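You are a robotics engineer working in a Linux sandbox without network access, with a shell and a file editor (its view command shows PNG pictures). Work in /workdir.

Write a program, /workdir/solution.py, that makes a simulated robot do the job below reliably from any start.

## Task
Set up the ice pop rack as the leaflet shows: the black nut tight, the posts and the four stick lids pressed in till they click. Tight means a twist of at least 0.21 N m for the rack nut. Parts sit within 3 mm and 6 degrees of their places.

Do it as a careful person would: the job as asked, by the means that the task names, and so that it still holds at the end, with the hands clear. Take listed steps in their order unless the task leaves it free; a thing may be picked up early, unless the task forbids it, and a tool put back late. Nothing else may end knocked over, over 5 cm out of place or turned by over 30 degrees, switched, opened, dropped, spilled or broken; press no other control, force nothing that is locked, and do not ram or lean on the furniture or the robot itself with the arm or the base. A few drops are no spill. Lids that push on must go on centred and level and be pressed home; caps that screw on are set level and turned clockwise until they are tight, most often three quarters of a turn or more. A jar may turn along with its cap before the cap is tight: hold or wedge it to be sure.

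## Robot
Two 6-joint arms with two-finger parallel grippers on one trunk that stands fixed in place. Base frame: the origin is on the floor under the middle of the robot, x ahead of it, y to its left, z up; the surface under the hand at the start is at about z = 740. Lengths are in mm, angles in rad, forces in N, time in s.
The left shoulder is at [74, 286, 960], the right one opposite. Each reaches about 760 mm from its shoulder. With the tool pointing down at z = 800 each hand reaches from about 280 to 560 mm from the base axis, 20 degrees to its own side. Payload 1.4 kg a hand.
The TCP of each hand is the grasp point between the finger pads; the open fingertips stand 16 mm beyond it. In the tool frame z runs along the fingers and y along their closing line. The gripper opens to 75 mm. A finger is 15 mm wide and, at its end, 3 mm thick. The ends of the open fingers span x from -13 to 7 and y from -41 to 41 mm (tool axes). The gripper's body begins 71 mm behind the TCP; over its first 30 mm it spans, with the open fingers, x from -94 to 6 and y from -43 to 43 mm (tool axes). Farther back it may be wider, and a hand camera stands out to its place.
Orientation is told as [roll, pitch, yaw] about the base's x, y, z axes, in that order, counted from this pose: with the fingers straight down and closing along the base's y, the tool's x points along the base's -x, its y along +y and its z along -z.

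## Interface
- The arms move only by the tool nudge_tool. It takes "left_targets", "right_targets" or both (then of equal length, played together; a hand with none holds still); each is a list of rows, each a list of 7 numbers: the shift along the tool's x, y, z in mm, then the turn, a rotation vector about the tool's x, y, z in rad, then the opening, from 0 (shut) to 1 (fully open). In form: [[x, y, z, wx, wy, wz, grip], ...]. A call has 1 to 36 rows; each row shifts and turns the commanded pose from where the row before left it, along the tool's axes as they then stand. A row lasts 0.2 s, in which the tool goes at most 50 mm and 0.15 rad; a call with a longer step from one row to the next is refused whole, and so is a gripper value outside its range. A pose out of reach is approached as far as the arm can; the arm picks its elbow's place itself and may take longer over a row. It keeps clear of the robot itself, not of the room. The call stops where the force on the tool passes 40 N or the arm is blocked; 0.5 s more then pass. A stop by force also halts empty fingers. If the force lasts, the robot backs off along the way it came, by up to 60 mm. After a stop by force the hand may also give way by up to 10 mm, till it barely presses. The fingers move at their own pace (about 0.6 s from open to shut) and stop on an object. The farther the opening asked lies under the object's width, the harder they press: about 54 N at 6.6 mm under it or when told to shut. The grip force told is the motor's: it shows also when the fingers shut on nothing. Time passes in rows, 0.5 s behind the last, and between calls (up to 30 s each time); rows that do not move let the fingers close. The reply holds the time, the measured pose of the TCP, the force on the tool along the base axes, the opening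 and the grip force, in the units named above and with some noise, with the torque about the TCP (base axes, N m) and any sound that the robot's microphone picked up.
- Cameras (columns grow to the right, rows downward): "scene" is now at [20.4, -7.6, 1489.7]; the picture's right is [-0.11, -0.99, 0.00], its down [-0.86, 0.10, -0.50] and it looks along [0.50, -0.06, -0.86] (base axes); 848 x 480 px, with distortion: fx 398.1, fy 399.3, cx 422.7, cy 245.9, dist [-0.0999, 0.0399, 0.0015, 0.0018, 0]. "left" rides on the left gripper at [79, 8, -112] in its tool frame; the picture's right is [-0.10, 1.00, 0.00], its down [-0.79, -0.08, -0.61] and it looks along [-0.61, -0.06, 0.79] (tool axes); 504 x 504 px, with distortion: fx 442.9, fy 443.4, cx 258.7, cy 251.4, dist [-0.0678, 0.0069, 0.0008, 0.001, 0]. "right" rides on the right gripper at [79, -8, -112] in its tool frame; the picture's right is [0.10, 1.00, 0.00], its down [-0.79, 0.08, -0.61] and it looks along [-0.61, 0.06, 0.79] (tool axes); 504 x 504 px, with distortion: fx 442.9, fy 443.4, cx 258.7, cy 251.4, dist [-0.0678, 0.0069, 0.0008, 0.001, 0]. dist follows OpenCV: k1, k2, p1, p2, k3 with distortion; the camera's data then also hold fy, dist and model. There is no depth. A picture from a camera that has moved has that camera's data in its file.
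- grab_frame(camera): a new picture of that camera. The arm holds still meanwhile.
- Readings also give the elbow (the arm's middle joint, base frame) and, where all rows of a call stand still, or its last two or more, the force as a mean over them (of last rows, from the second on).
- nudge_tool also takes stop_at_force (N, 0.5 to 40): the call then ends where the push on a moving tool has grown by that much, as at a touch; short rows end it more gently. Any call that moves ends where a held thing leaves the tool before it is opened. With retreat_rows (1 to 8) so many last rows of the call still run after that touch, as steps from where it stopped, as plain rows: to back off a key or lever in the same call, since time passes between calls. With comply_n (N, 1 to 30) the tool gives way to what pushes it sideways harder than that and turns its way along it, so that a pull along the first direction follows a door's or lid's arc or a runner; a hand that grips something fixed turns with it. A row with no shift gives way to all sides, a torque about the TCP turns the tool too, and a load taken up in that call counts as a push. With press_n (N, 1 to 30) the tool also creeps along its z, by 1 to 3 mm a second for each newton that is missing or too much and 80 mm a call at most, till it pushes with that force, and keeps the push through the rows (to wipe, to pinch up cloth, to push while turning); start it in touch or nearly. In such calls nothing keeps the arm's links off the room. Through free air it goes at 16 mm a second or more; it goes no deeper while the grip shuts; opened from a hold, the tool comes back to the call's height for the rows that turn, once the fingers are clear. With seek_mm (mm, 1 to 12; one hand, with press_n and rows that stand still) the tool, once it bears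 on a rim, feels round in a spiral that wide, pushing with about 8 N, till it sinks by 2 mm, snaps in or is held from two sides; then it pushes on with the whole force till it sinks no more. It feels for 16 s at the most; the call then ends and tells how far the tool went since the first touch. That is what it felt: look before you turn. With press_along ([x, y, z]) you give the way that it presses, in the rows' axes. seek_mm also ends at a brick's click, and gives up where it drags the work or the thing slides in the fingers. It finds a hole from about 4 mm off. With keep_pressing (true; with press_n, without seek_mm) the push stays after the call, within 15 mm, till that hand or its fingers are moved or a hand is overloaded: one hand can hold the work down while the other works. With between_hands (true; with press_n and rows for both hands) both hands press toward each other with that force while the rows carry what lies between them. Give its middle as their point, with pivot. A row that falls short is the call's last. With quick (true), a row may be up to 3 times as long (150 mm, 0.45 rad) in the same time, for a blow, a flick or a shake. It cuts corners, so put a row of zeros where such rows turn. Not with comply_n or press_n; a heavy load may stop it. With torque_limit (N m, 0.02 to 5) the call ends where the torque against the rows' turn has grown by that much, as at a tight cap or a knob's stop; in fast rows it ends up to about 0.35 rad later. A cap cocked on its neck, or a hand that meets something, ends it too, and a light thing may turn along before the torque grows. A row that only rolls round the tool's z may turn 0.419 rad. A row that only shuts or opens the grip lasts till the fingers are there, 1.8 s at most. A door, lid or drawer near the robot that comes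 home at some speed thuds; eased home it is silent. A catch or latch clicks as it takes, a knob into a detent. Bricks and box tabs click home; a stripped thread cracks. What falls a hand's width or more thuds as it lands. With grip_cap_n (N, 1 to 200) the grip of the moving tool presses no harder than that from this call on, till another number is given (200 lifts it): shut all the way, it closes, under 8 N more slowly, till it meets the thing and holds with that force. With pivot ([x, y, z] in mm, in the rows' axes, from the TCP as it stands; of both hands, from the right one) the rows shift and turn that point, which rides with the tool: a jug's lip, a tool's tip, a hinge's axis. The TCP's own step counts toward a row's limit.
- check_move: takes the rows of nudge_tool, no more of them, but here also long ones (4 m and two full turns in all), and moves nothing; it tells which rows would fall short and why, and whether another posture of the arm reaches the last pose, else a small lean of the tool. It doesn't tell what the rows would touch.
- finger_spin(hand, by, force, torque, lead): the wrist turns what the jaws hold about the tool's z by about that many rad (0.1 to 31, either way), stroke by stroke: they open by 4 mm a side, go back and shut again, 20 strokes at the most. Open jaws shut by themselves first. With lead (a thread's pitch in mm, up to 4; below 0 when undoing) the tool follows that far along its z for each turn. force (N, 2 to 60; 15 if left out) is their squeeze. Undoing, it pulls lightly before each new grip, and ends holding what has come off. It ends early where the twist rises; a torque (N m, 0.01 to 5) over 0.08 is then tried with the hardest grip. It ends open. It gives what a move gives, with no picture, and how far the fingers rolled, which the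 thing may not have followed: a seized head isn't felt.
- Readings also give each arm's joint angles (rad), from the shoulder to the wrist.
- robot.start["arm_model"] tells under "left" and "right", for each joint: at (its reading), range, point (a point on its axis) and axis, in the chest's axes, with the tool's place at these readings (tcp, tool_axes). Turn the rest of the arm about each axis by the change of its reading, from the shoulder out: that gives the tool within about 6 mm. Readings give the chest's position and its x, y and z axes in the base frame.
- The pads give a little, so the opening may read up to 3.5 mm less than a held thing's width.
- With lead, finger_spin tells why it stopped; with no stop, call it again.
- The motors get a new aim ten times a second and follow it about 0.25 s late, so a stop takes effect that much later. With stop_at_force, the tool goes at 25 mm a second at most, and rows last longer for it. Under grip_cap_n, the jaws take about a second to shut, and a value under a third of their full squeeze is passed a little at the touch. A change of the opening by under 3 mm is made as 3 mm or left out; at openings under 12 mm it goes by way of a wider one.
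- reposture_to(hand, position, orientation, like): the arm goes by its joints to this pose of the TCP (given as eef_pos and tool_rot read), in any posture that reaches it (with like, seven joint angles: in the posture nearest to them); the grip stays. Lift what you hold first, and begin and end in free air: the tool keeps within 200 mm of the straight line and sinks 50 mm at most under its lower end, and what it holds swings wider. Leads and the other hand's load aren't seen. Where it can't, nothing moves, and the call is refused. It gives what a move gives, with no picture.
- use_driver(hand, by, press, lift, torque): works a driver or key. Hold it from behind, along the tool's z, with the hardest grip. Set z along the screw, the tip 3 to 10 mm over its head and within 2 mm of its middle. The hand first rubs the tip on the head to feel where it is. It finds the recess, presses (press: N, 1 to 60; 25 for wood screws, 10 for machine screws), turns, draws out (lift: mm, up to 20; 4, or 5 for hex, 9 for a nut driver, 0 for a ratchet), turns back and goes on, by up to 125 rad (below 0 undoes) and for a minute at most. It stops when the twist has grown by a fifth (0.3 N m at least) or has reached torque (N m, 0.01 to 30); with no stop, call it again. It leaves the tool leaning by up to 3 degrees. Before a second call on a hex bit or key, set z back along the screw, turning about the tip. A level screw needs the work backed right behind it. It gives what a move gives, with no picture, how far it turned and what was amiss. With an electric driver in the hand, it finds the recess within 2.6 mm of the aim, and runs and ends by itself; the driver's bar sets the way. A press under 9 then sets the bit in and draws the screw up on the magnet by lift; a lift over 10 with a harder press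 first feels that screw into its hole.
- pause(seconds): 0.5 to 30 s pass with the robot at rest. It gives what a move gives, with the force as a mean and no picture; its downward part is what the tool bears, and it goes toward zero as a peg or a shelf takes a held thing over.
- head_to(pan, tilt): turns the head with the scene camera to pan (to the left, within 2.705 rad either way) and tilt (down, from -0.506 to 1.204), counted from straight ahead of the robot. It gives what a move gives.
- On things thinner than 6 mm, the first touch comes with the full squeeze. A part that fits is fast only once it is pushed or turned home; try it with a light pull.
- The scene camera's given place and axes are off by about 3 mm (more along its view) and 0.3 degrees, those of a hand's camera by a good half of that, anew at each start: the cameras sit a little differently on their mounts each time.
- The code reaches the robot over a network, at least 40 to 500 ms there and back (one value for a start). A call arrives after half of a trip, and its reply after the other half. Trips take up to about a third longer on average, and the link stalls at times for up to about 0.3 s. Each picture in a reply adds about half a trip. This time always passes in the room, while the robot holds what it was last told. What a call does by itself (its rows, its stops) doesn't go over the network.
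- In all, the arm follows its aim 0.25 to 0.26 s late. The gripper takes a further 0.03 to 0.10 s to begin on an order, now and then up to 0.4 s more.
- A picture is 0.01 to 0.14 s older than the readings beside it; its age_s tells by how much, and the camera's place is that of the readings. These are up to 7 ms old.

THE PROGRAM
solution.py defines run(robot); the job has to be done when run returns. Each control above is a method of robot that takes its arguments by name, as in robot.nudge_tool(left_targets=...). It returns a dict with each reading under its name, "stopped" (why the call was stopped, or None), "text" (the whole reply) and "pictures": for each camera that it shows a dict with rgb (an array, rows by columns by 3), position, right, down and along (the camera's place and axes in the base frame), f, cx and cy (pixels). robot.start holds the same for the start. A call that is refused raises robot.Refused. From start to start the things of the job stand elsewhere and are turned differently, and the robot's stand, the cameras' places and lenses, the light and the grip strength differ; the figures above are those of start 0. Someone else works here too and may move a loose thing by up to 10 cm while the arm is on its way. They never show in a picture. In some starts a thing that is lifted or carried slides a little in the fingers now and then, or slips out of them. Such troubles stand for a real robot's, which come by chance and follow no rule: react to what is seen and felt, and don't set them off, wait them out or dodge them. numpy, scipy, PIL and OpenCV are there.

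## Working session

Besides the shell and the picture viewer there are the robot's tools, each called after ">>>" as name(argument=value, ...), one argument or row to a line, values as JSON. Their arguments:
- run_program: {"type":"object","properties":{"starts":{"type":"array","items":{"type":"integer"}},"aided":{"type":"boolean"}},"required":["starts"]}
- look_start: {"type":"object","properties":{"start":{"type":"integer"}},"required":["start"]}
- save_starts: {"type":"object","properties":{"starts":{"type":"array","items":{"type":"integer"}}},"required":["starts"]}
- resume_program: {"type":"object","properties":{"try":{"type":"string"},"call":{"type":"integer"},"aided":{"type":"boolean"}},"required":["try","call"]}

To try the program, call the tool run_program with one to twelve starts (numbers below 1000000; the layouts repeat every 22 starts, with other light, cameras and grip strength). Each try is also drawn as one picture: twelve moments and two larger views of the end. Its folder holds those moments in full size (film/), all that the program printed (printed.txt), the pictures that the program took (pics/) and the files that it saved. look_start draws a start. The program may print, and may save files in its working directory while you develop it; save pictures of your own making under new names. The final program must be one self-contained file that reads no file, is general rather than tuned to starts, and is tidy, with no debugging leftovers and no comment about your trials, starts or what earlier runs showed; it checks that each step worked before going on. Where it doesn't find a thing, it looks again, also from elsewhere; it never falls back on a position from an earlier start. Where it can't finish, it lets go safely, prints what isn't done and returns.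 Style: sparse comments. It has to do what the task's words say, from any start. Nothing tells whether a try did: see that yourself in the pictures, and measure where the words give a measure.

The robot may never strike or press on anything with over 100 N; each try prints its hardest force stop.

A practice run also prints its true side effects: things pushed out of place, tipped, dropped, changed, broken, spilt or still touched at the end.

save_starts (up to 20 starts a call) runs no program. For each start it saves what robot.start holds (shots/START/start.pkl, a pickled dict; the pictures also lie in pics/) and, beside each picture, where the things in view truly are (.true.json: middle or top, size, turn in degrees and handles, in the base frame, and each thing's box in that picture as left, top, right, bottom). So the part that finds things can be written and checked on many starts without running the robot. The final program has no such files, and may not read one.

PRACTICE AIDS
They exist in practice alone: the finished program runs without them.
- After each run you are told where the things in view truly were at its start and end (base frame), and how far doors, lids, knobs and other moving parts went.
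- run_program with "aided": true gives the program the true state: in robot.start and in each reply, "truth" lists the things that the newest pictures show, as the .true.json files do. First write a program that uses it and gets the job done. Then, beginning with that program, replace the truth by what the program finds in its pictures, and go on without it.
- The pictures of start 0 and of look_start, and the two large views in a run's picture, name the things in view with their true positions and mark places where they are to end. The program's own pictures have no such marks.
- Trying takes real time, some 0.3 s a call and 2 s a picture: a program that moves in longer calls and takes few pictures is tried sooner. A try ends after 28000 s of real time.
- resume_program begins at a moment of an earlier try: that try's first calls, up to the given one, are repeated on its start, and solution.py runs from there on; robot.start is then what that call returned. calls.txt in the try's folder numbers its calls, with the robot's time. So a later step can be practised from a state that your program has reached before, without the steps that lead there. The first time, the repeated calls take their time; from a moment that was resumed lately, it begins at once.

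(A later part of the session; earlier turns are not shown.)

```bash
cd /workdir; cat src/g_plan.py
```

```text
# ---------------------------------------------------------------- planning

APPROACH, HOVER = 60.0, 10.0

# Where the jaws may close on a part: turn of the closing line, width, height on the part's axis,
# how far the fingertips reach past that, and a cost.
ALONG, ACROSS = 0.0, np.pi / 2
GRIPS = {
    "post": [(ALONG, 17.6, 48, 8, 0), (ALONG, 17.6, 60, 8, 0), (ALONG, 17.6, 70, 8, 0.4)]
    + [(ALONG, 17.6, height, 4, 1) for height in (25, 60)],
    "nut": [(ALONG, 29, 15, 8, 0), (ALONG, 29, 16, 4, 1), (ALONG, 29, 10, 6, 1.5)],
    "round mold": [(ALONG, 40, 83, 8, 0), (ALONG, 40, 84, 4, 1.5), (ALONG, 30.3, 50, 6, 1), (ALONG, 27, 20, 6, 1.5)],
    "flat mold": [(ALONG, 47.4, 83, 8, 0), (ACROSS, 30, 83, 8, 0), (ALONG, 47.4, 84, 4, 1.5), (ACROSS, 30, 84, 4, 1.5),
                  (ALONG, 37.6, 50, 5, 1), (ACROSS, 20.5, 50, 8, 1), (ALONG, 35.3, 20, 4, 1.5), (ACROSS, 17.8, 20, 8, 1.5)],
    "round lid": [(ALONG, 14, height, 5, 0) for height in (24, 32, 41)]
    + [(ALONG, 6.2, -22, 8, 1), (ALONG, 6.2, -36, 4, 2)],
    "flat lid": [(ACROSS, 8, height, 5, 0) for height in (24, 32, 41)] + [(ALONG, 17.8, height, 5, 0.7) for height in (24, 32, 41)]
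    + [(ALONG, 10, -22, 8, 1), (ALONG, 10, -36, 4, 2), (ACROSS, 3, -24, 8, 2)],
}
END_ON = {"post": 5, "round mold": 1.5, "flat mold": 1.5}  # the cost of seeing a part only from its end
# Crooked ways of coming at a part, which the closing jaws then turn into line.
SKEWS = about(PAD, twist(np.transpose(lattice([0], [0], [0], [0, -0.42, 0.42], [0], [0, -0.42, 0.42]))))

Grasps = namedtuple("Grasps", "poses widths costs")


class Berth(namedtuple("Berth", "host local gates stall cost")):
    """A pose in which a part may be let go: on a host thing, or on the table."""

    @property
    def pose(self):
        return self.host.pose @ self.local if self.host else self.local

    @property
    def hover(self):
        return self.gates[0] + HOVER + 6

    def holds(self, thing):
        """Whether the part is in this berth, if only loosely."""
        x, y, z = apply(inv(self.pose), thing.middle()) - thing.shape.middle
        return np.hypot(x, y) < 9 and z < self.gates[0] - 2 and lean(inv(self.pose) @ thing.place()) < rad(20)


def seat_berth(rack, kind, x, cost=0.0):
    seat = SEATS[kind]
    return Berth(rack, shift(x, 0, seat.z + seat.drop), seat.gates, seat.stall, cost)


FINISHED = rack_shape([(kind, x) for kind, seat in SEATS.items() for x in seat.xs])


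def symmetries(kind):
    count = 24 if is_round(kind) else 2
    return spin(Z, np.arange(count) * 2 * np.pi / count)


def pinch(turn, height, pitch, past):
    """The tool's pose in a part's frame when the fingertips reach so far past a point on the part's axis."""
    return spin(Z, turn) @ shift(z=height) @ spin(Y, pitch) @ DOWN @ shift(z=past - FINGER[0, 0])


def plate_grasps():
    """Through its holes, at its end, or across its width."""
    lengthwise, crosswise = (-ACROSS, ACROSS), (0, np.pi)
    for x, width, turns, past, cost in ((80, 23, lengthwise, 5, 0), (135.3, 41.5, lengthwise, 5, 1.5),
                                        (40, 56, crosswise, 5, 2), (120, 56, crosswise, 5, 3), (80, 23, lengthwise, 0, 4)):
        for turn in turns:
            for pitch in 0.145 * np.arange(-6, 7):
                costs = np.r_[cost + abs(abs(pitch) - 0.4), np.full(len(SKEWS) - 1, np.inf)]
                yield shift(x=x) @ pinch(turn, 2.5, pitch, past or 1.5 - 8 * abs(np.sin(pitch))), width, costs


def part_grasps(kind):
    shape = SHAPES[kind]
    for turn, width, height, past, cost in GRIPS[kind]:
        others = np.array([not b.z0 < height < b.z1 for b in shape.blocks if not b.hole])
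        jaws = [carry(shift(z=-np.arange(0.0, 50, 12)), hand_balls(width + play)).reshape(-1, 4) for play in (14, 26)]
        for pitch in rad(np.arange(-150, 151, 10)):
            pose = pinch(turn, height, pitch, past)
            closed = shape.clearance(carry(pose, hand_balls(width)))[others]
            if closed.min() > 0.8 and shape.clearance(carry(pose, jaws[0])).min() > 2:
                crooked = np.where(shape.clearance(carry(pose @ SKEWS[1:], jaws[1])).min(-1) > 2, 14, np.inf)
                end_on = abs(unit(apply(pose, CAMERA) - shape.middle)[Z]) > np.cos(rad(18))
                yield pose, width, cost + 0.5 * min(pitch**2, 3) + end_on * END_ON.get(kind, 0) + np.r_[0, crooked]


@cache
def grasps(kind):
    """The ways to hold a part, each in all its symmetric forms and with a cost for each skew."""
    poses, widths, costs = map(np.array, zip(*(plate_grasps() if kind == "plate" else part_grasps(kind))))
    return Grasps(symmetries(kind) @ poses[:, None], widths, costs)


def leverage(kind, grasp):
    """The cost of pressing a part home with the soft wrist standing off its axis."""
    return (kind in CLICKING) * (norm(apply(grasp, WRIST - [0, 0, WRIST_DROP])[..., :2], axis=-1) / 70) ** 2


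def rate(arm, space, tools, width, lift, play=7.0, reserve=1):
    """What it costs to come to these tool poses with the jaws play mm wider than width, and to lift from them.

    With reserve, some room is kept for a part that will not lie in the hand quite as planned.
    """
    costs = np.full(len(tools), np.inf)
    lifts = shift(z=lift + np.zeros(len(tools)))
    q = arm.rough_joints(np.array([tools, tools @ shift(z=-APPROACH), lifts @ tools]))
    room = slack(q).min(0)
    hands = (np.vstack([hand_balls(width + play) - [0, 0, back, 0] for back in (0, 12, 32)]),
             hand_balls(OPEN) + [0, 0, 0, 3], hand_balls(width))
    usable = np.nonzero(room > 0.035 * (1 + reserve))[0]
    for k in np.array_split(usable, len(usable) // 400 + 1) if len(usable) else ():
        balls = np.concatenate([arm.balls(joints[k], hand) for joints, hand in zip(q, hands)], 1)
        for margin, cost in ((1.5 * reserve - 1, 2.5), (3, 0.6), (6, 0.0)):
            free = space.gap(balls, margin) > min(margin, 3)
            k, balls = k[free], balls[free]
            costs[k] = cost + 5 * np.maximum(0.3 - room[k], 0)
    return costs


def free_spots(world, space, radius):
    x, y = lattice(np.arange(max(world.rack.middle()[X] - 130, 250), world.rack.middle()[X] + 220, 45),
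                   world.rack.middle()[Y] + np.arange(-600, 601, 45))
    points = np.c_[x, y, np.full(len(x), TABLE)]
    disc = np.vstack([np.c_[ring(r), np.full((RING, 2), (21, 20))] for r in np.arange(radius - 20, 0, -35)] + [[0, 0, 21, 20]])
    return points[space.gap(carry(shift(*points.T), disc), 5) > 0]


class Plan:
    """The cheapest way to take a part to a berth, regrasping it on the way if need be."""

    def __init__(self, world, thing, taboo, finished=False):
        self.world, self.thing, self.taboo = world, thing, taboo
        self.space, self.grasps = world.space([thing], FINISHED if finished else None), grasps(thing.kind)
        start, lift = thing.grounded()[None], np.array([self.lift()])
        self.picks = np.array([self.table(start, lift, 0.65, skew)[0] for skew in range(len(SKEWS))])
        self.cost = np.inf

    def solve(self, goal, spare=(), aside=False):
        """With aside, the part is only to be put out of the way, where it can be fetched later."""
        self.berths, self.aside = [goal], aside
        if np.isinf(self.picks.min()):
            return self
        self.tables = self.berth_tables([goal]) + leverage(self.thing.kind, self.grasps.poses[:, 0])
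        self.untried = [lambda: list(spare), self.stands, self.beds]
        if aside:
            self.space = self.world.space([self.thing], FINISHED)
        for enough in (6, 12, 0):
            self.widen()
            total = self.picks + self.onward()[..., None]
            self.cost = total.min()
            if self.cost < enough:
                break
        k, a, c, s = np.unravel_index(total.argmin(), total.shape)
        self.arm, self.grasp, self.width = self.world.arms[a], self.grasps.poses[c, s], self.grasps.widths[c]
        self.skew = int(k)
        return self

    def widen(self):
        """Takes in the next sort of berths, and reckons the cost of going on from each berth."""
        more = self.untried.pop(0)()
        self.berths += more
        self.tables = np.concatenate([self.tables, self.berth_tables(more)])
        costs = np.array([berth.cost for berth in self.berths])
        self.to_go = np.r_[0, np.full(len(costs) - 1, np.inf)]
        for _ in range(4):
            self.to_go[1:] = ((self.tables + self.onward()).min((1, 2)) + costs)[1:]
        if self.aside:
            on_rack = [berth.host is self.world.rack for berth in self.berths]
            self.to_go = np.where(on_rack, np.inf, np.minimum(self.to_go, costs + 20) / 2)

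    def onward(self):
        """The cost of getting to the goal, by the arm and the grasp that hold the part."""
        return (self.tables + self.to_go[:, None, None]).min(0)

    def tool(self):
        return self.thing.grounded() @ self.grasp @ SKEWS[self.skew]

    def lift(self):
        """How far the part has to rise to come free."""
        if "lid" in self.thing.kind and lean(self.thing.pose) < 0.5:
            return 57 + HOVER
        return 76 + HOVER if self.thing.middle()[Z] > TABLE + 56 and "mold" in self.thing.kind else 25.0

    def table(self, poses, lifts, slant, skew=0):
        """Costs by pose, arm, grasp and symmetric form; slant limits how far the closing line dips."""
        forms, own = self.grasps.poses @ SKEWS[skew], self.grasps.costs[:, skew] / 2
        dips = np.einsum("nk,cskj->ncsj", np.float32(poses[:, Z, :3]), np.float32(forms[..., :3, Y:3]))
        fair = (np.abs(dips[..., 0]) < slant) & (dips[..., 1] < 0.2) & np.isfinite(own)[:, None]
        costs = np.full((len(poses), 2, *fair.shape[1:]), np.inf, np.float32)
        for a, arm in enumerate(self.world.arms):
            near = norm(poses[:, :3, 3] - shoulder(arm.side), axis=1) < 850
            for width in set(self.grasps.widths):
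                n, c, s = np.nonzero(fair & near[:, None, None] & (self.grasps.widths == width)[:, None])
                if len(n):
                    costs[n, a, c, s] = (self.rate(arm, poses[n] @ forms[c, s], width + 12 * (skew > 0), lifts[n])
                                         + own[c] + 2 * np.abs(dips[n, c, s, 0]))
        return costs

    def rate(self, arm, tools, width, lift, reserve=1):
        costs = rate(arm, self.space, tools, width, lift, reserve=reserve)
        for failed_arm, failed in self.taboo:
            distance, angle = apart(failed, tools)
            costs += (failed_arm is arm) * 2.5 * np.exp(-(distance / 30) ** 2 - (angle / 0.3) ** 2)
        return costs

    def berth_tables(self, berths):
        poses = np.array([berth.pose for berth in berths]).reshape(-1, 4, 4)
        return self.table(poses, np.array([berth.hover + 4 for berth in berths]), 0.1).min(-1)

    def table_berths(self, rest, turns, radius, cost):
        kind, spots = self.thing.kind, free_spots(self.world, self.space, radius)
        spots = spots[::len(spots) // 30 + 1]
        costs = cost + self.world.brink(spots) + lean(rest) * is_round(kind)
        if self.aside:
            costs += np.maximum(200 - norm(spots - self.thing.middle(), axis=1), 0) / 25
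        rest = shift(*apply(rest, self.thing.shape.middle) * [-1, -1, 0]) @ rest
        return [Berth(None, shift(*spot) @ spin(Z, turn) @ rest, (5,), 7, cost)
                for spot, cost in zip(spots, costs) for turn in headings(kind, rest, turns)]

    def stands(self):
        """Berths that leave the part upright."""
        kind, world = self.thing.kind, self.world
        if kind in ("nut", "round mold", "flat mold"):
            return self.table_berths(np.eye(4), 8, 45, 3)
        berths = [Berth(host, local, (depth,), 4, 3.5 + world.brink((host.pose @ local)[:3, 3]))
                  for host, local, depth in world.holders(kind)]
        return [berth for berth in berths if not world.in_the_way(self.thing.shape, berth.pose, self.thing)]

    def beds(self):
        """Berths that leave the part lying; a nut that is upside down rocks the last bit of the way by itself."""
        kind = self.thing.kind
        if kind == "plate":
            return []
        rest = max((rest for rest in rests(kind) if lean(rest) < 2.6), key=lambda rest: lean(rest) + abs(rest[Z, X]))
        if kind == "nut" and lean(self.thing.place()) > 2.6:
            rest = on_plane(kind, spin(Y, rad(15)) @ rest)
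        return self.table_berths(rest, 12, 62, 4.5)

    def berth_for(self):
        """The best berth for the part as the arm really holds it, turned to suit; and whether it is the goal."""
        thing, forms = self.thing, symmetries(self.thing.kind)
        usable = np.nonzero(np.isfinite(self.to_go))[0]
        tools = np.array([self.berths[k].pose for k in usable])[:, None] @ forms @ inv(thing.pose)
        lifts = np.repeat([self.berths[k].hover for k in usable], len(forms))
        costs = self.rate(self.arm, tools.reshape(-1, 4, 4), self.width, lifts, 0).reshape(len(usable), -1)
        costs += np.where(np.abs(tools[..., Z, Y]) < 0.3, 0.2 * norm(self.arm.rough_joints(tools) - self.arm.q, axis=-1), np.inf)
        costs += np.where(usable, self.to_go[usable], leverage(thing.kind, inv(thing.pose)))[:, None]
        if np.isinf(costs.min()) and self.untried:
            self.widen()
            return self.berth_for()
        if np.isinf(costs.min()):
            raise Setback(f"there is no place for the {thing.kind} as it is held")
        k, s = np.unravel_index(costs.argmin(), costs.shape)
        berth = self.berths[usable[k]]
        return berth._replace(local=berth.local @ forms[s]), usable[k] == 0
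```

```bash
cd /workdir; cat src/h_job.py
```

```text
# ---------------------------------------------------------------- the job

BOARDS = ("base", "mold board", "lid board", "plate")
WHOLE_TABLE = np.transpose(lattice(np.arange(200.0, 760, 40), np.arange(-660.0, 640, 40), [TABLE + 10]))
TOUCH, HARDEST = 10, 35
NUT_LEAD, NUT_TWIST, NUT_STEP = 1.25, 0.42, 0.035


def vantages(arm, space, rng):
    """Random free postures in which the camera looks down, and the camera's poses."""
    q = rng.uniform([-0.9, -0.5, 0.6, -0.6, 0.5, -1.9], [1.1, 1.1, 2.5, 1.45, 2.64, 1.9], (5000, 6))
    eyes = arm.frames(q)[:, 6] @ arm.eye()
    keep = (eyes[:, Z, :3] @ [0, -0.15, 1] < -0.65) & (eyes[:, Z, 3] > 900)
    keep[keep] = space.gap(arm.balls(q[keep], hand_balls(OPEN)), 25) > 25
    return q[keep], eyes[keep]


def sight(arm, eyes, points, space):
    """How well each camera pose shows each point, from 0 to 1."""
    local = apply(inv(eyes), points)
    seen = lookup(clear_pixels(arm, OPEN, 22), project(arm.lens, local))
    e, p = np.nonzero(seen)
    seen[e, p] = space.in_sight(points[p], eyes[e, :3, 3])
    distance = norm(local, axis=-1)
    steepness = (eyes[:, None, Z, 3] - points[:, Z]) / distance
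    return seen * np.minimum(330 / distance, 1) * np.clip(2.5 * steepness - 1, 0, 1)


def pecks(kind):
    """Small offsets at which a part feels for an opening."""
    k = np.arange(10)
    radius, turn = 1.2 * np.sqrt(k), rad(0.45 if kind == "plate" else 1.5) * ((k + 1) // 2) * (-1) ** k
    return shift(radius * np.cos(2.4 * k), radius * np.sin(2.4 * k)) @ spin(Z, turn * (not is_round(kind)))


class Job:
    def __init__(self, robot):
        self.world = World(robot)
        self.taboo, self.searches = [], {}

    # ------------------------------------------------------------ moving

    def drive(self, arm, q):
        if not arm.held:
            arm.opening = OPEN
        space, rng = self.world.space(), self.world.rng
        route = arm.held and space.route(arm, q, arm.hand(0.13), rng) or space.route(arm, q, arm.hand(), rng)
        if route is None:
            raise Setback(f"the {arm.name} arm finds no free way")
        if not arm.travel(route):
            raise Setback(f"the {arm.name} arm was stopped: {arm.stopped}")

    def park(self, but=None):
        for arm in self.world.arms:
            if arm is not but and norm(arm.q - PARKED) > 0.3:
                self.drive(arm, PARKED)

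    def go(self, arm, q):
        self.park(arm)
        self.drive(arm, q)

    def withdraw(self, arm):
        """Backs the hand out along its fingers, or lifts what it holds."""
        tool = arm.tool()
        goals = (shift(z=np.arange(90.0, 0, -10)) @ tool if arm.held else tool @ shift(z=np.arange(-APPROACH, 0, 10)))
        for goal in goals[slack(arm.rough_joints(goals)) > 0.04][:1]:
            arm.slide(goal, 15)

    # ------------------------------------------------------------ finding

    def scan(self, points, count):
        """Takes the pictures that show the points best."""
        world = self.world
        points = points[np.hypot(points[:, X] - 60, np.abs(points[:, Y]) - 300) < 690]
        free = world.space(least=TABLE + 115)
        scene = world.space() if world.things else Space(robot_heights())
        pools = [vantages(arm, free, world.rng) for arm in world.arms]
        shown = [sight(arm, eyes, points, scene) for arm, (_, eyes) in zip(world.arms, pools)]
        middle = (np.abs(points[:, X] - 440) < 130) & (np.abs(points[:, Y] + 50) < 230)
        need, chosen, views = np.ones(len(points)), ([], []), []
        for k in range(count):
            gains = [s @ need for s in shown]
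            if k < 2 and not world.things:
                gains = [s @ (need * middle) * (k == a) for a, s in enumerate(shown)]
            a = np.argmax([gain.max() for gain in gains])
            chosen[a].append(pools[a][0][gains[a].argmax()])
            need *= 1 - np.minimum(1.2 * shown[a][gains[a].argmax()], 0.85)
        for arm, postures in zip(world.arms, chosen):
            while postures:
                self.go(arm, postures.pop(0))
                views.append(world.look(arm))
                postures.sort(key=lambda q: norm(q - arm.q))
        return views

    def survey(self):
        """Looks all over the table and finds the loose parts afresh."""
        world, views = self.world, []
        for count in (12, 8, 8):
            views += self.scan(WHOLE_TABLE, count)
            world.find("base", views)
            if world.things:
                break
        else:
            raise Setback("the base was not found")
        for kind in BOARDS[1:]:
            world.find(kind, views)
        world.digest(views, [thing for thing in world.things if thing.kind in BOARDS])
        world.things = [thing for thing in world.things if thing.kind not in TINTS]
        for kind in TINTS:
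            world.find(kind, views)
        world.map_scenery(views)

    def search(self, kind, rounds):
        """Looks for missing things of a kind, first near where one was lost and then all over the table."""
        world = self.world
        while world.short_of(kind) and self.searches.get(kind, 0) < rounds:
            done = self.searches[kind] = self.searches.get(kind, 0) + 1
            points, count = WHOLE_TABLE, 10
            if kind in world.lost and done < 3:
                points, count = points[norm((points - world.lost[kind])[:, :2], axis=1) < 140 * done], 2 * done
            world.find(kind, self.scan(points, count))
        if not world.short_of(kind):
            self.searches[kind] = 0

    # ------------------------------------------------------------ handling

    def inspect(self, arm):
        """Looks at the part in the hand and at what lies around."""
        if not arm.holding():
            raise Setback(f"the {arm.held.kind} has slipped")
        self.world.look(arm)

    def pick(self, plan):
        world, arm, thing, planned = self.world, plan.arm, plan.thing, plan.tool()
        self.taboo.append((arm, planned))
        self.go(arm, arm.joints(planned @ shift(z=-APPROACH)))
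        world.confirm(world.look(arm), thing)
        distance, angle = apart(planned, plan.tool())
        if thing not in world.things:
            raise Setback(f"the {thing.kind} is not where it was")
        if distance > 8 or angle > rad(10):
            self.taboo.pop()
            raise Setback(f"the {thing.kind} lies otherwise than expected")
        tool, space, width = plan.tool(), world.space([thing]), plan.width + 12 * (plan.skew > 0)
        gaps = [space.gap(arm.balls(arm.rough_joints(tool), hand_balls(width + play)), 0) for play in (7, 18)]
        if gaps[0] < -2:
            raise Setback(f"something stands too close to the {thing.kind}")
        opening = max(width + (14 if gaps[1] > min(gaps[0] - 1, 2) else 7), 12)
        arm.grip(opening)
        arm.reach(tool @ shift(z=-APPROACH), 10, 3.5)
        arm.reach(tool @ shift(z=-20), 10, 1.8)
        if arm.slide(tool, 5, stop_at_force=TOUCH) and apart(arm.tool(), tool)[0] > 3:
            arm.settle()
            arm.slide(tool, 2, stop_at_force=TOUCH)
        if apart(arm.tool(), tool)[0] > 4:
            raise Setback(f"the fingers do not get round the {thing.kind}")
        arm.grip(0)
        if arm.shut() or not -5 < arm.width - plan.width < 3:
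            arm.grip(opening)
            world.lose(thing)
            raise Setback(f"the fingers missed the {thing.kind}")
        self.taboo.pop()
        lift = HOVER if plan.berths[0].holds(thing) else plan.lift()
        world.attach(arm, thing, plan.grasp)
        arm.slide(shift(z=lift) @ arm.tool(), 12)
        self.inspect(arm)

    def put(self, plan, berth, final):
        """Takes the held part to a berth; True if that has seated it."""
        arm, thing = plan.arm, plan.thing
        self.taboo.append((arm, berth.pose @ inv(thing.pose)))
        if not berth.holds(thing):
            if plan.berths[0].holds(thing):
                self.withdraw(arm)
            goals = shift(z=berth.hover + np.arange(40.0 * (thing.kind == "plate"), -1, -10)) @ berth.pose @ inv(thing.pose)
            self.go(arm, arm.joints(goals[np.argmax(np.minimum(slack(arm.rough_joints(goals)), 0.08))]))
        arm.heard = ""
        self.lower(arm, berth)
        if final and thing.kind in CLICKING:
            self.press(arm)
        self.taboo.pop()
        arm.relax()
        arm.grip(max(plan.width + 8, 12))
        sunk = SEATS[thing.kind].drop * (berth.host is self.world.rack) * (thing.kind != "nut")
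        self.world.detach(arm, shift(z=-sunk) @ berth.pose, berth.host)
        self.withdraw(arm)
        return final or berth.host is self.world.rack and arm.clicked()

    def lower(self, arm, berth):
        """Feeds the held part into a berth, opening by opening."""
        thing = arm.held
        on_stud = thing.kind == "nut" and berth.host is not None

        def over(height):
            return shift(z=height) @ berth.pose @ peck @ inv(thing.pose)

        def height():
            return thing.middle()[Z] - apply(berth.pose, thing.shape.middle)[Z]

        for gate in berth.gates:
            peck, last = np.eye(4), gate == berth.gates[-1]
            if height() > gate + HOVER + 15:
                arm.slide(over(gate + HOVER), 5, stop_at_force=TOUCH)
            for _ in range(3 * (height() > gate + 5)):
                self.inspect(arm)
                hover = over(max(height(), gate + HOVER))
                distance, angle = apart(arm.tool(), hover)
                if distance < 6 and angle < rad(3):
                    break
                if angle > rad(12):
                    raise Setback(f"the {thing.kind} has turned in the hand")
                arm.reach(hover, 12, 2)
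            level = gate + 3
            for k, peck in enumerate(pecks(thing.kind)[:None if berth.host else 1]):
                if k in (1, 5):
                    self.inspect(arm)
                arm.near(over(level), 8, 1.2)
                arm.slide(over(max(gate - 7, -2)), 4, stop_at_force=TOUCH)
                if last and gate > 5 and 1 < height() < gate - 2.5:
                    arm.slide(over(-1), 5, stop_at_force=TOUCH)
                if not arm.holding():
                    raise Setback(f"the {thing.kind} has slipped")
                through, level = height() < (berth.stall if last else gate - 2.5), max(gate, height()) + 3
                if arm.clicked() or through and not on_stud:
                    break
                arm.relax()
                if through and max(height(), 0) / 2 + arm.wiggle() < 8:
                    break
            else:
                raise Setback(f"the {thing.kind} does not go in")
            if berth.host:
                self.world.loosen(berth.host, BUMPED)

    def press(self, arm):
        """Pushes straight down, harder and harder, until it clicks."""
        start = arm.tool()
        for _ in range(12):
            if arm.clicked() or arm.force[Z] > HARDEST - 3 or apart(start, arm.tool())[0] > 14:
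                break
            more = np.r_[0.5 * arm.force[:2], -min(7, HARDEST - arm.force[Z])]
            aim = solve(arm.side, arm.command) + arm.yielding(arm.q, more)
            if not arm.play(paced(straight(arm.command, chain(arm.side, aim)[6]), 6)):
                break
        arm.relax()
        if not arm.clicked():
            raise Setback(f"the {arm.held.kind} does not click")

    def set_down(self, arm):
        """Lays whatever the hand holds on a free place of the table, and the plate on its rest if it can."""
        thing, space = arm.held, self.world.space()
        turns, pitches = lattice(np.arange(12) * np.pi / 6, rad(np.arange(-80, 41, 10)))
        tools = spin(Z, turns) @ spin(Y, pitches) @ DOWN
        middles, balls = apply(tools @ thing.pose, thing.shape.middle), carry(tools, arm.hand())
        rises = 2 - (balls[..., Z] - balls[..., 3]).min(-1)
        tools = shift(-middles[:, X], -middles[:, Y], rises) @ tools
        spots = free_spots(self.world, space, min(thing.shape.radius + 10, 65))
        spots = spots[np.argsort(norm(spots - thing.middle(), axis=1) + 150 * self.world.brink(spots))[:40]]
        tools = (shift(*spots.T)[:, None] @ tools).reshape(-1, 4, 4)
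        tools = tools[space.gap(carry(tools @ thing.pose, thing.shape.balls), 12) > 0]
        if thing.kind == "plate":
            rest = self.world.all("plate rest")[0]
            tools = np.r_[rest.pose @ shift(z=REST + 1) @ symmetries("plate") @ inv(thing.pose), tools]
        middles = apply(tools @ thing.pose, thing.shape.middle)
        costs = rate(arm, space, tools, arm.width, 40, reserve=0) + middles[:, Z] / 5 + self.world.brink(middles)
        costs[:2] -= 10 * (thing.kind == "plate")
        if np.isfinite(costs.min(initial=np.inf)):
            self.go(arm, arm.joints(shift(z=40) @ tools[costs.argmin()]))
        way_down = np.clip(space.gap(arm.balls(arm.q, arm.hand()), 0), 0, 200)
        arm.slide(shift(z=-way_down) @ arm.tool(), 5, stop_at_force=TOUCH)
        self.let_go(arm)

    def let_go(self, arm):
        self.world.lose(arm.held)
        arm.grip(arm.width + 14)

    def recover(self):
        """Brings the hands back into free air, empty."""
        for arm in self.world.arms:
            if arm.held and arm.shut():
                self.let_go(arm)
            if arm.held:
                self.withdraw(arm)
                self.set_down(arm)
            if self.world.space().gap(arm.balls(arm.q, hand_balls(OPEN)), 3) < 25:
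                self.withdraw(arm)

    def hop(self, plan):
        """Moves a part to its next berth; True if that has seated it."""
        self.pick(plan)
        for last in (False, False, True):
            berth, final = plan.berth_for()
            try:
                return self.put(plan, berth, final)
            except Setback:
                if last or not plan.arm.holding():
                    raise
                self.withdraw(plan.arm)
                self.inspect(plan.arm)

    # ------------------------------------------------------------ the nut

    def longest_stroke(self, nut):
        """The arm that can turn the nut farthest in one go, and its tool's poses over the nut."""
        space, turns, strokes = self.world.space([nut]), -np.arange(0, 4 * np.pi, NUT_STEP), []
        for arm in self.world.arms:
            for pitch in rad([0, -15, -25, -35, -45, -55]):
                poses = pinch(turns, 15, pitch, 7)
                free = rate(arm, space, self.world.rack.pose @ shift(z=96) @ poses, 29, 0, 17) < 0.9
                edges = np.flatnonzero(np.diff(np.r_[0, free, 0]))
                strokes += [(min(NUT_STEP * (b - a), 3) + 1.5 * pitch, arm, poses[a:b]) for a, b in edges.reshape(-1, 2)]
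        if not strokes:
            raise Setback("the nut is out of reach")
        return max(strokes, key=lambda stroke: stroke[0])[1:]

    def screw(self, nut):
        """Turns the nut down the stud stroke by stroke in a light grip, and makes it tight."""
        world, (arm, poses), seat = self.world, self.longest_stroke(nut), SEATS["nut"].z

        def tools(lower=0.0):
            return world.rack.pose @ shift(z=height - lower) @ poses

        def go_back():
            """Lets go and returns to the start of the stroke; tells how far it had come."""
            k = apart(arm.tool(), tools())[1].argmin()
            arm.grip(46)
            arm.follow(tools()[max(k - 2, 0)::-4])
            arm.reach(tools()[0], 12, 2)
            return k * NUT_STEP

        height, tight = nut.pose[Z, 3] - world.rack.pose[Z, 3], False
        self.go(arm, arm.joints(tools()[0] @ shift(z=-APPROACH)))
        world.confirm(world.look(arm), nut)
        if nut not in world.things or not seat_berth(world.rack, "nut", 0).holds(nut):
            raise Setback("the nut is not on the stud")
        arm.grip(46)
        arm.reach(tools()[0], 12, 2)
        for _ in range(int(60 / (NUT_STEP * len(poses))) + 6):
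            arm.grip(0, 8)
            if not 24 < arm.width < 33:
                arm.grip(46)
                raise Setback("the fingers missed the nut")
            free = arm.follow(tools(1.5)[3::4], torque_limit=0.15)
            height = max(height - NUT_LEAD * go_back() / (2 * np.pi), seat)
            if height == seat or not free:
                tight = self.tighten(arm, tools(1.5))
                if tight:
                    break
                go_back()
        arm.grip(46)
        self.withdraw(arm)
        world.reset(nut, world.rack.pose @ shift(z=height), ROUGHLY, world.rack)
        if not tight:
            raise Setback("the nut does not get tight")
        return arm

    def tighten(self, arm, tools):
        """Turns the nut in short steps in a firm grip, and reads the twist after each; True once it is tight."""
        arm.grip(0)
        twists = [0.0]
        for k in range(3, len(tools), 3):
            if not arm.follow(tools[[k - 1, k]]):
                break
            twists.append(arm.torque[Z])
            if min(twists[-2:]) > NUT_TWIST or len(twists) > 6 and np.mean(twists[-4:]) < 0.09:
                break
        return min(twists[-2:]) > NUT_TWIST

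    # ------------------------------------------------------------ the leaflet's steps

    def plan(self, thing, x, aside=False):
        rack, kind = self.world.rack, thing.kind
        spare = [seat_berth(rack, kind, at, 2 if at == x else 3) for at in self.world.open_seats(kind) if kind in CLICKING]
        spare = [berth for berth in spare if not self.world.in_the_way(thing.shape, berth.pose, thing)]
        return Plan(self.world, thing, self.taboo).solve(seat_berth(rack, kind, x), spare, aside)

    def put_aside(self, things):
        """Moves the first of the parts that can be moved to a free place; True if there was one."""
        for thing in things:
            plan = self.plan(thing, SEATS[thing.kind].xs[0], True)
            if np.isfinite(plan.cost):
                self.hop(plan)
                return True
        return False

    def cramped(self):
        """The parts that can be fetched well now, but not once the rack is full."""
        near = [thing for thing in self.world.things if thing.kind in TINTS and thing.kind != "post"
                and norm(thing.middle() - self.world.rack.middle()) < 330]
        return [thing for thing in near if Plan(self.world, thing, [], True).picks.min()
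                > max(6, Plan(self.world, thing, []).picks.min() + 3)]

    def make_room(self):
        world = self.world
        for _ in range(6):
            if not self.put_aside(world.in_the_way(SHAPES["base"], world.rack.pose, None) or self.cramped()):
                break

    def choose(self, kind):
        """The next part and seat: a part that is in a seat already, else the best part for the worst seat."""
        things, seats = self.world.all(kind), self.world.open_seats(kind)
        for x in seats:
            for thing in things:
                if seat_berth(self.world.rack, kind, x).holds(thing):
                    return thing, x
        if len(things) == len(seats) == 1:
            return things[0], seats[0]
        best = {x: min((self.plan(thing, x).cost, k) for k, thing in enumerate(things)) for x in seats}
        x = max(seats, key=best.get)
        return things[best[x][1]], x

    def fetch(self, thing, x):
        """Takes a part to its seat, by as many hops as it needs."""
        world, goal = self.world, seat_berth(self.world.rack, thing.kind, x)
        for _ in range(8):
            if thing not in world.things:
                break
            blockers = world.in_the_way(thing.shape, goal.pose, thing)
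            if thing.kind == "plate":
                blockers += world.in_the_way(thing.shape, thing.pose, thing)
            if self.put_aside(blockers):
                continue
            plan = self.plan(thing, x)
            if np.isfinite(plan.cost):
                if self.hop(plan):
                    return plan.arm
            elif not self.put_aside(world.neighbours(thing)):
                break
        raise Setback(f"the {thing.kind} cannot be brought to its place")

    def install(self, kind):
        world = self.world
        for other in (*BOARDS[1:], *TINTS):
            self.search(other, 5 if other == kind else 2)
        if not world.all(kind):
            raise Setback(f"a {kind} was not found")
        thing, x = self.choose(kind)
        if kind in CLICKING:
            self.fetch(thing, x)
            x = min(world.open_seats(kind), key=lambda at: apart(world.seat(kind, at), thing.pose)[0])
        elif kind == "nut":
            if not seat_berth(world.rack, kind, x).holds(thing):
                self.fetch(thing, x)
            self.check(self.screw(thing), thing, x)
        elif not world.sits(thing, x):
            self.check(self.fetch(thing, x), thing, x)
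        world.join(thing, x)

    def check(self, arm, thing, x):
        """Makes sure by sight that a part sits in its seat."""
        world = self.world
        if not (thing in world.look(arm).used and world.sits(thing, x)) and thing in world.things:
            self.scan(apply(thing.pose, thing.shape.balls[:, :3]), 2)
        if thing not in world.things or not world.sits(thing, x):
            raise Setback(f"the {thing.kind} does not sit right")

    def persist(self, step, *args):
        """Tries a step again after each setback, and now and then looks at everything afresh."""
        for attempt in range(1, 13):
            try:
                self.recover()
                if attempt % 4 == 0 and step == self.install:
                    self.survey()
                return step(*args)
            except Setback as setback:
                reason = setback
        raise reason

    def work(self):
        self.persist(self.survey)
        self.persist(self.make_room)
        for kind, seat in SEATS.items():
            for _ in seat.xs:
                self.persist(self.install, kind)


def run(robot):
    job = Job(robot)
    try:
        job.work()
    except Setback as reason:
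        undone = [kind for kind in SEATS for _ in job.world.open_seats(kind)]
        print(f"Not done: {', '.join(undone)} ({reason}).")
    try:
        job.persist(job.park)
    except Setback as reason:
        print(f"The arms are not parked ({reason}).")
```

```bash
cd /workdir; cp -r src /tmp/src_before_tidy; grep -n "heading(" dev/*.py src/*.py | grep -v headings | head; cat dev/ed.py; cat dev/tail.py; cat dev/par.sh
```

```text
dev/s5.py:5:    r=_t(*a); print('      ',[(round(float(m),2),*p[:2,3].round(),round(np.degrees(heading(p)))) for m,p in r[:3]]); return r
dev/v2.py:18:        t=time.time(); th=w.find_flat(kind,views); print(kind,th and (th.middle(),np.degrees(heading(th.pose)).round(1),sum(th in v.used for v in views)),round(time.time()-t,1))
dev/v5.py:15:    A=shift(*tb['centre'][:2],0)@spin(Z,(rad(tb['yaw'])-heading(b.pose)+np.pi/2)%np.pi-np.pi/2)@shift(*-b.middle()[:2],0)
dev/x_nut.py:14:        print("rack", w.rack.pose[:3, 3], np.degrees(heading(w.rack.pose)))
dev/x_nut.py:25:        print("rack", w.rack.pose[:3, 3], np.degrees(heading(w.rack.pose)))
src/a_geometry.py:95:def heading(m):
B, C, D, E, F, G, H = ["/workdir/src/%s.py" % n for n in "b_shapes c_arm d_space e_view f_world g_plan h_job".split()]
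A = "/workdir/src/a_geometry.py"
def sub(path, old, new):
    s = open(path).read(); assert s.count(old) == 1, (path, old, s.count(old))
    open(path, "w").write(s.replace(old, new))
def cut(path, start, end, new):
    s = open(path).read(); assert s.count(start) == 1, (start, s.count(start)); a = s.index(start); b = s.index(end, a) if end else len(s)
    open(path, "w").write(s[:a] + new + s[b:])


# ================= development only =================
import os, pickle, time, traceback
np.set_printoptions(suppress=True, linewidth=200, precision=1)
_S = dict(calls=0, t=0.0, looks=0, depth=0)
_F = open("log.txt", "w", buffering=1)
def L(*a): print("%3d %5.1f" % (_S["calls"], _S["t"]), "  " * _S["depth"], *a, file=_F)
def _name(a):
    if isinstance(a, Thing): return "%s%s l%.0f" % (a.kind, a.middle(), np.degrees(lean(a.place())))
    if isinstance(a, Arm): return a.name
    if isinstance(a, Plan): return "%s %s w%.0f pitch%.0f skew%d cost%.1f" % (_name(a.thing), a.arm.name, a.width, np.degrees(np.arccos(-a.grasp[2, 2])), a.skew, a.cost)
    if isinstance(a, Berth): return "%s%s l%.0f" % (a.host.kind if a.host else "table", a.pose[:3, 3], np.degrees(lean(a.pose)))
    if isinstance(a, np.ndarray): return str(a.shape)
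    return str(a)[:40]
def _wrap(cls, name):
    f = getattr(cls, name)
    def g(self, *a, **k):
        L("%s.%s" % (cls.__name__[0], name), *map(_name, a)); _S["depth"] += 1
        try: return f(self, *a, **k)
        except Setback as e:
            if not hasattr(e, "told"): e.told = 1; L("!! SETBACK", e)
            raise
        finally: _S["depth"] -= 1
    setattr(cls, name, g)
for _n in "survey scan pick put lower press set_down let_go screw tighten install make_room check".split(): _wrap(Job, _n)
_wrap(World, "lose")
class _Robot:
    def __init__(s, r): s.r, s.start, s.Refused = r, r.start, r.Refused
    def __getattr__(s, n):
        def call(**k):
            _S["calls"] += 1; r = getattr(s.r, n)(**k); _S["t"] = r.get("time", _S["t"]); _S["reply"] = r
            if "truth" in r: _S["truth"] = r["truth"]
            return r
        return call
_play = Arm.play
def play(self, poses, **o):
    self.heard, old = "", self.heard; ok = _play(self, poses, **o)
    t = self.tool(); d = untwist(self.command @ inv(self.pose))[3:]
    L("-", self.name[0], len(poses), "at", t[:3, 3], "lag", self.command[:3, 3] - self.pose[:3, 3], np.degrees(d), "F", self.force, "Tz %.2f w %.1f" % (self.torque[2], self.width),
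      *(["held", self.held.place()[:3, 3]] if self.held else []), *(["%s=%s" % (k[:6], v) for k, v in o.items()]), self.heard, self.stopped[:150])
    self.heard = old + self.heard
    return ok
Arm.play = play
_look, _regain = World.look, World.regain
def regain(self, view, thing, old):
    p = thing.middle(); r = _regain(self, view, thing, old)
    if r: L("  regained", thing.kind, thing.middle() - p, "was %.2f" % old.score)
    else: _S["bad"].append("%s %.2f/%.2f" % (thing.kind, old.score, old.share))
    return r
def look(self, arm):
    t0 = time.process_time(); _S["bad"] = []; before = {t: inv(arm.tool()) @ t.place() for t in self.things}
    os.makedirs("lk", exist_ok=True)
    pickle.dump(dict(arms=[{k: getattr(a, k) for k in _ARM + ["grasp", "taken"] if k != "lens"} for a in self.arms], cov=np.float32(self.covariance), seated=self.seated, lost=self.lost,
                     things=[(t.kind, t.pose, t.slot, t.holder and t.holder.name) for t in self.things]), open("lk/look_%04d.pkl" % (_S["calls"] + 1), "wb"))
    v = _look(self, arm); _S["looks"] += 1; im = np.array(_S["reply"]["pictures"][arm.name]["rgb"])[:400].copy()
    for t in self.things:
        if t.holder in (None, arm):
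            o, _ = v.outline(t.shape, t.place(), self.in_front(v, t.shape, t.place(), t), 150)
            for p in v.pixels(apply(t.place(), o.points)): cv2.circle(im, tuple(np.int32(p * 8)), 5, (255, 0, 0) if t in v.used else (0, 0, 255), -1, cv2.LINE_AA, 3)
    os.makedirs("ov", exist_ok=True); cv2.putText(im, str(_S["calls"]), (5, 392), 0, 0.8, (255, 255, 0), 2)
    cv2.imwrite("ov/%04d.jpg" % _S["calls"], im[..., ::-1], [cv2.IMWRITE_JPEG_QUALITY, 88])
    L("look %.1fs" % (time.process_time() - t0), *["%s %.2f d%.1f;" % (t.kind, s, norm(apply(before[t], t.shape.middle) - apply(inv(arm.tool()), t.middle()))) for t, s in v.used.items()], *(["BAD", *_S["bad"]] if _S["bad"] else []))
    return v
World.look, World.regain = look, regain
_track, _identify = World.track, World.identify
def track(self, view, thing):
    old = thing.pose
    try: _track(self, view, thing)
    finally:
        d = untwist(shift(*-PAD) @ thing.pose @ inv(old) @ shift(*PAD))
        if norm(d[:3]) > 2.5 or norm(d[3:]) > 0.05: L("  tracked", d[:3], np.degrees(d[3:]))
def identify(self, kind, *a):
    r = _identify(self, kind, *a)
    if r and self.scenery.min() < 741 and _S["calls"] > 30: L("  identified", _name(self.things[-1]), self.things[-1].pose[:3, 2] * 100)
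    return r
World.track, World.identify = track, identify
_ARM = "error anchor command lead free_lead opening lens lens_mount lens_offsets held_width".split()
def _save(job):
    w = job.world
    pickle.dump(dict(arms=[{k: getattr(a, k) for k in _ARM} for a in w.arms], cov=w.covariance, scenery=np.float16(w.scenery - 740), seated=w.seated, lost=w.lost,
                     things=[(t.kind, t.pose, t.slot) for t in w.things]), open("state_%04d.pkl" % _S["calls"], "wb"))
    L("STATE", [(k, x) for k, x in w.seated][-1:], "cpu %.0f" % time.process_time())
def _load(robot, path):
    st = pickle.load(open(path, "rb")); robot.start = {**robot.start, "pictures": {n: a["lens"] for n, a in zip(("left", "right"), st["arms"])}}
    job = Job(robot); w = job.world
    for a, d in zip(w.arms, st["arms"]): a.__dict__.update(d)
    w.covariance, w.scenery, w.seated, w.lost = st["cov"], np.float32(st["scenery"]) + 740, st["seated"], st["lost"]
    w.things = [Thing(k, p, s) for k, p, s in st["things"]]; w.rack.shape = rack_shape(w.seated)
    return job
_install, _survey = Job.install, Job.survey
def install(self, kind):
    _install(self, kind); _save(self)
def survey(self):
    _survey(self)
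    for t in self.world.things: L("found", _name(t))
    _save(self)
Job.install, Job.survey = install, survey
_run = run
def run(robot):
    robot = _Robot(robot)
    try:
        if RESUME:
            _S["calls"] = int(RESUME[-8:-4]); job = _load(robot, RESUME)
            try: resumed(job)
            except Setback as e: print("Not done", e)
            job.persist(job.park)
        else: _run(robot)
    except Exception:
        L(traceback.format_exc()); print(traceback.format_exc()[-200:])
    L("END cpu %.0f looks %d rss %d" % (time.process_time(), _S["looks"], __import__("resource").getrusage(0).ru_maxrss / 1024))
def resumed(job):
    job.persist(job.make_room) if not job.world.seated else 0
    for kind in SEATS:
        for _ in job.world.open_seats(kind): job.persist(job.install, kind)
RESUME = None
export OMP_NUM_THREADS=1 OPENBLAS_NUM_THREADS=1
python $1 0 1 2 3 4 5 6 7 8 9 > o0.txt 2>&1 & python $1 10 11 12 13 14 15 16 17 18 19 > o1.txt 2>&1; wait; cat o0.txt o1.txt
```

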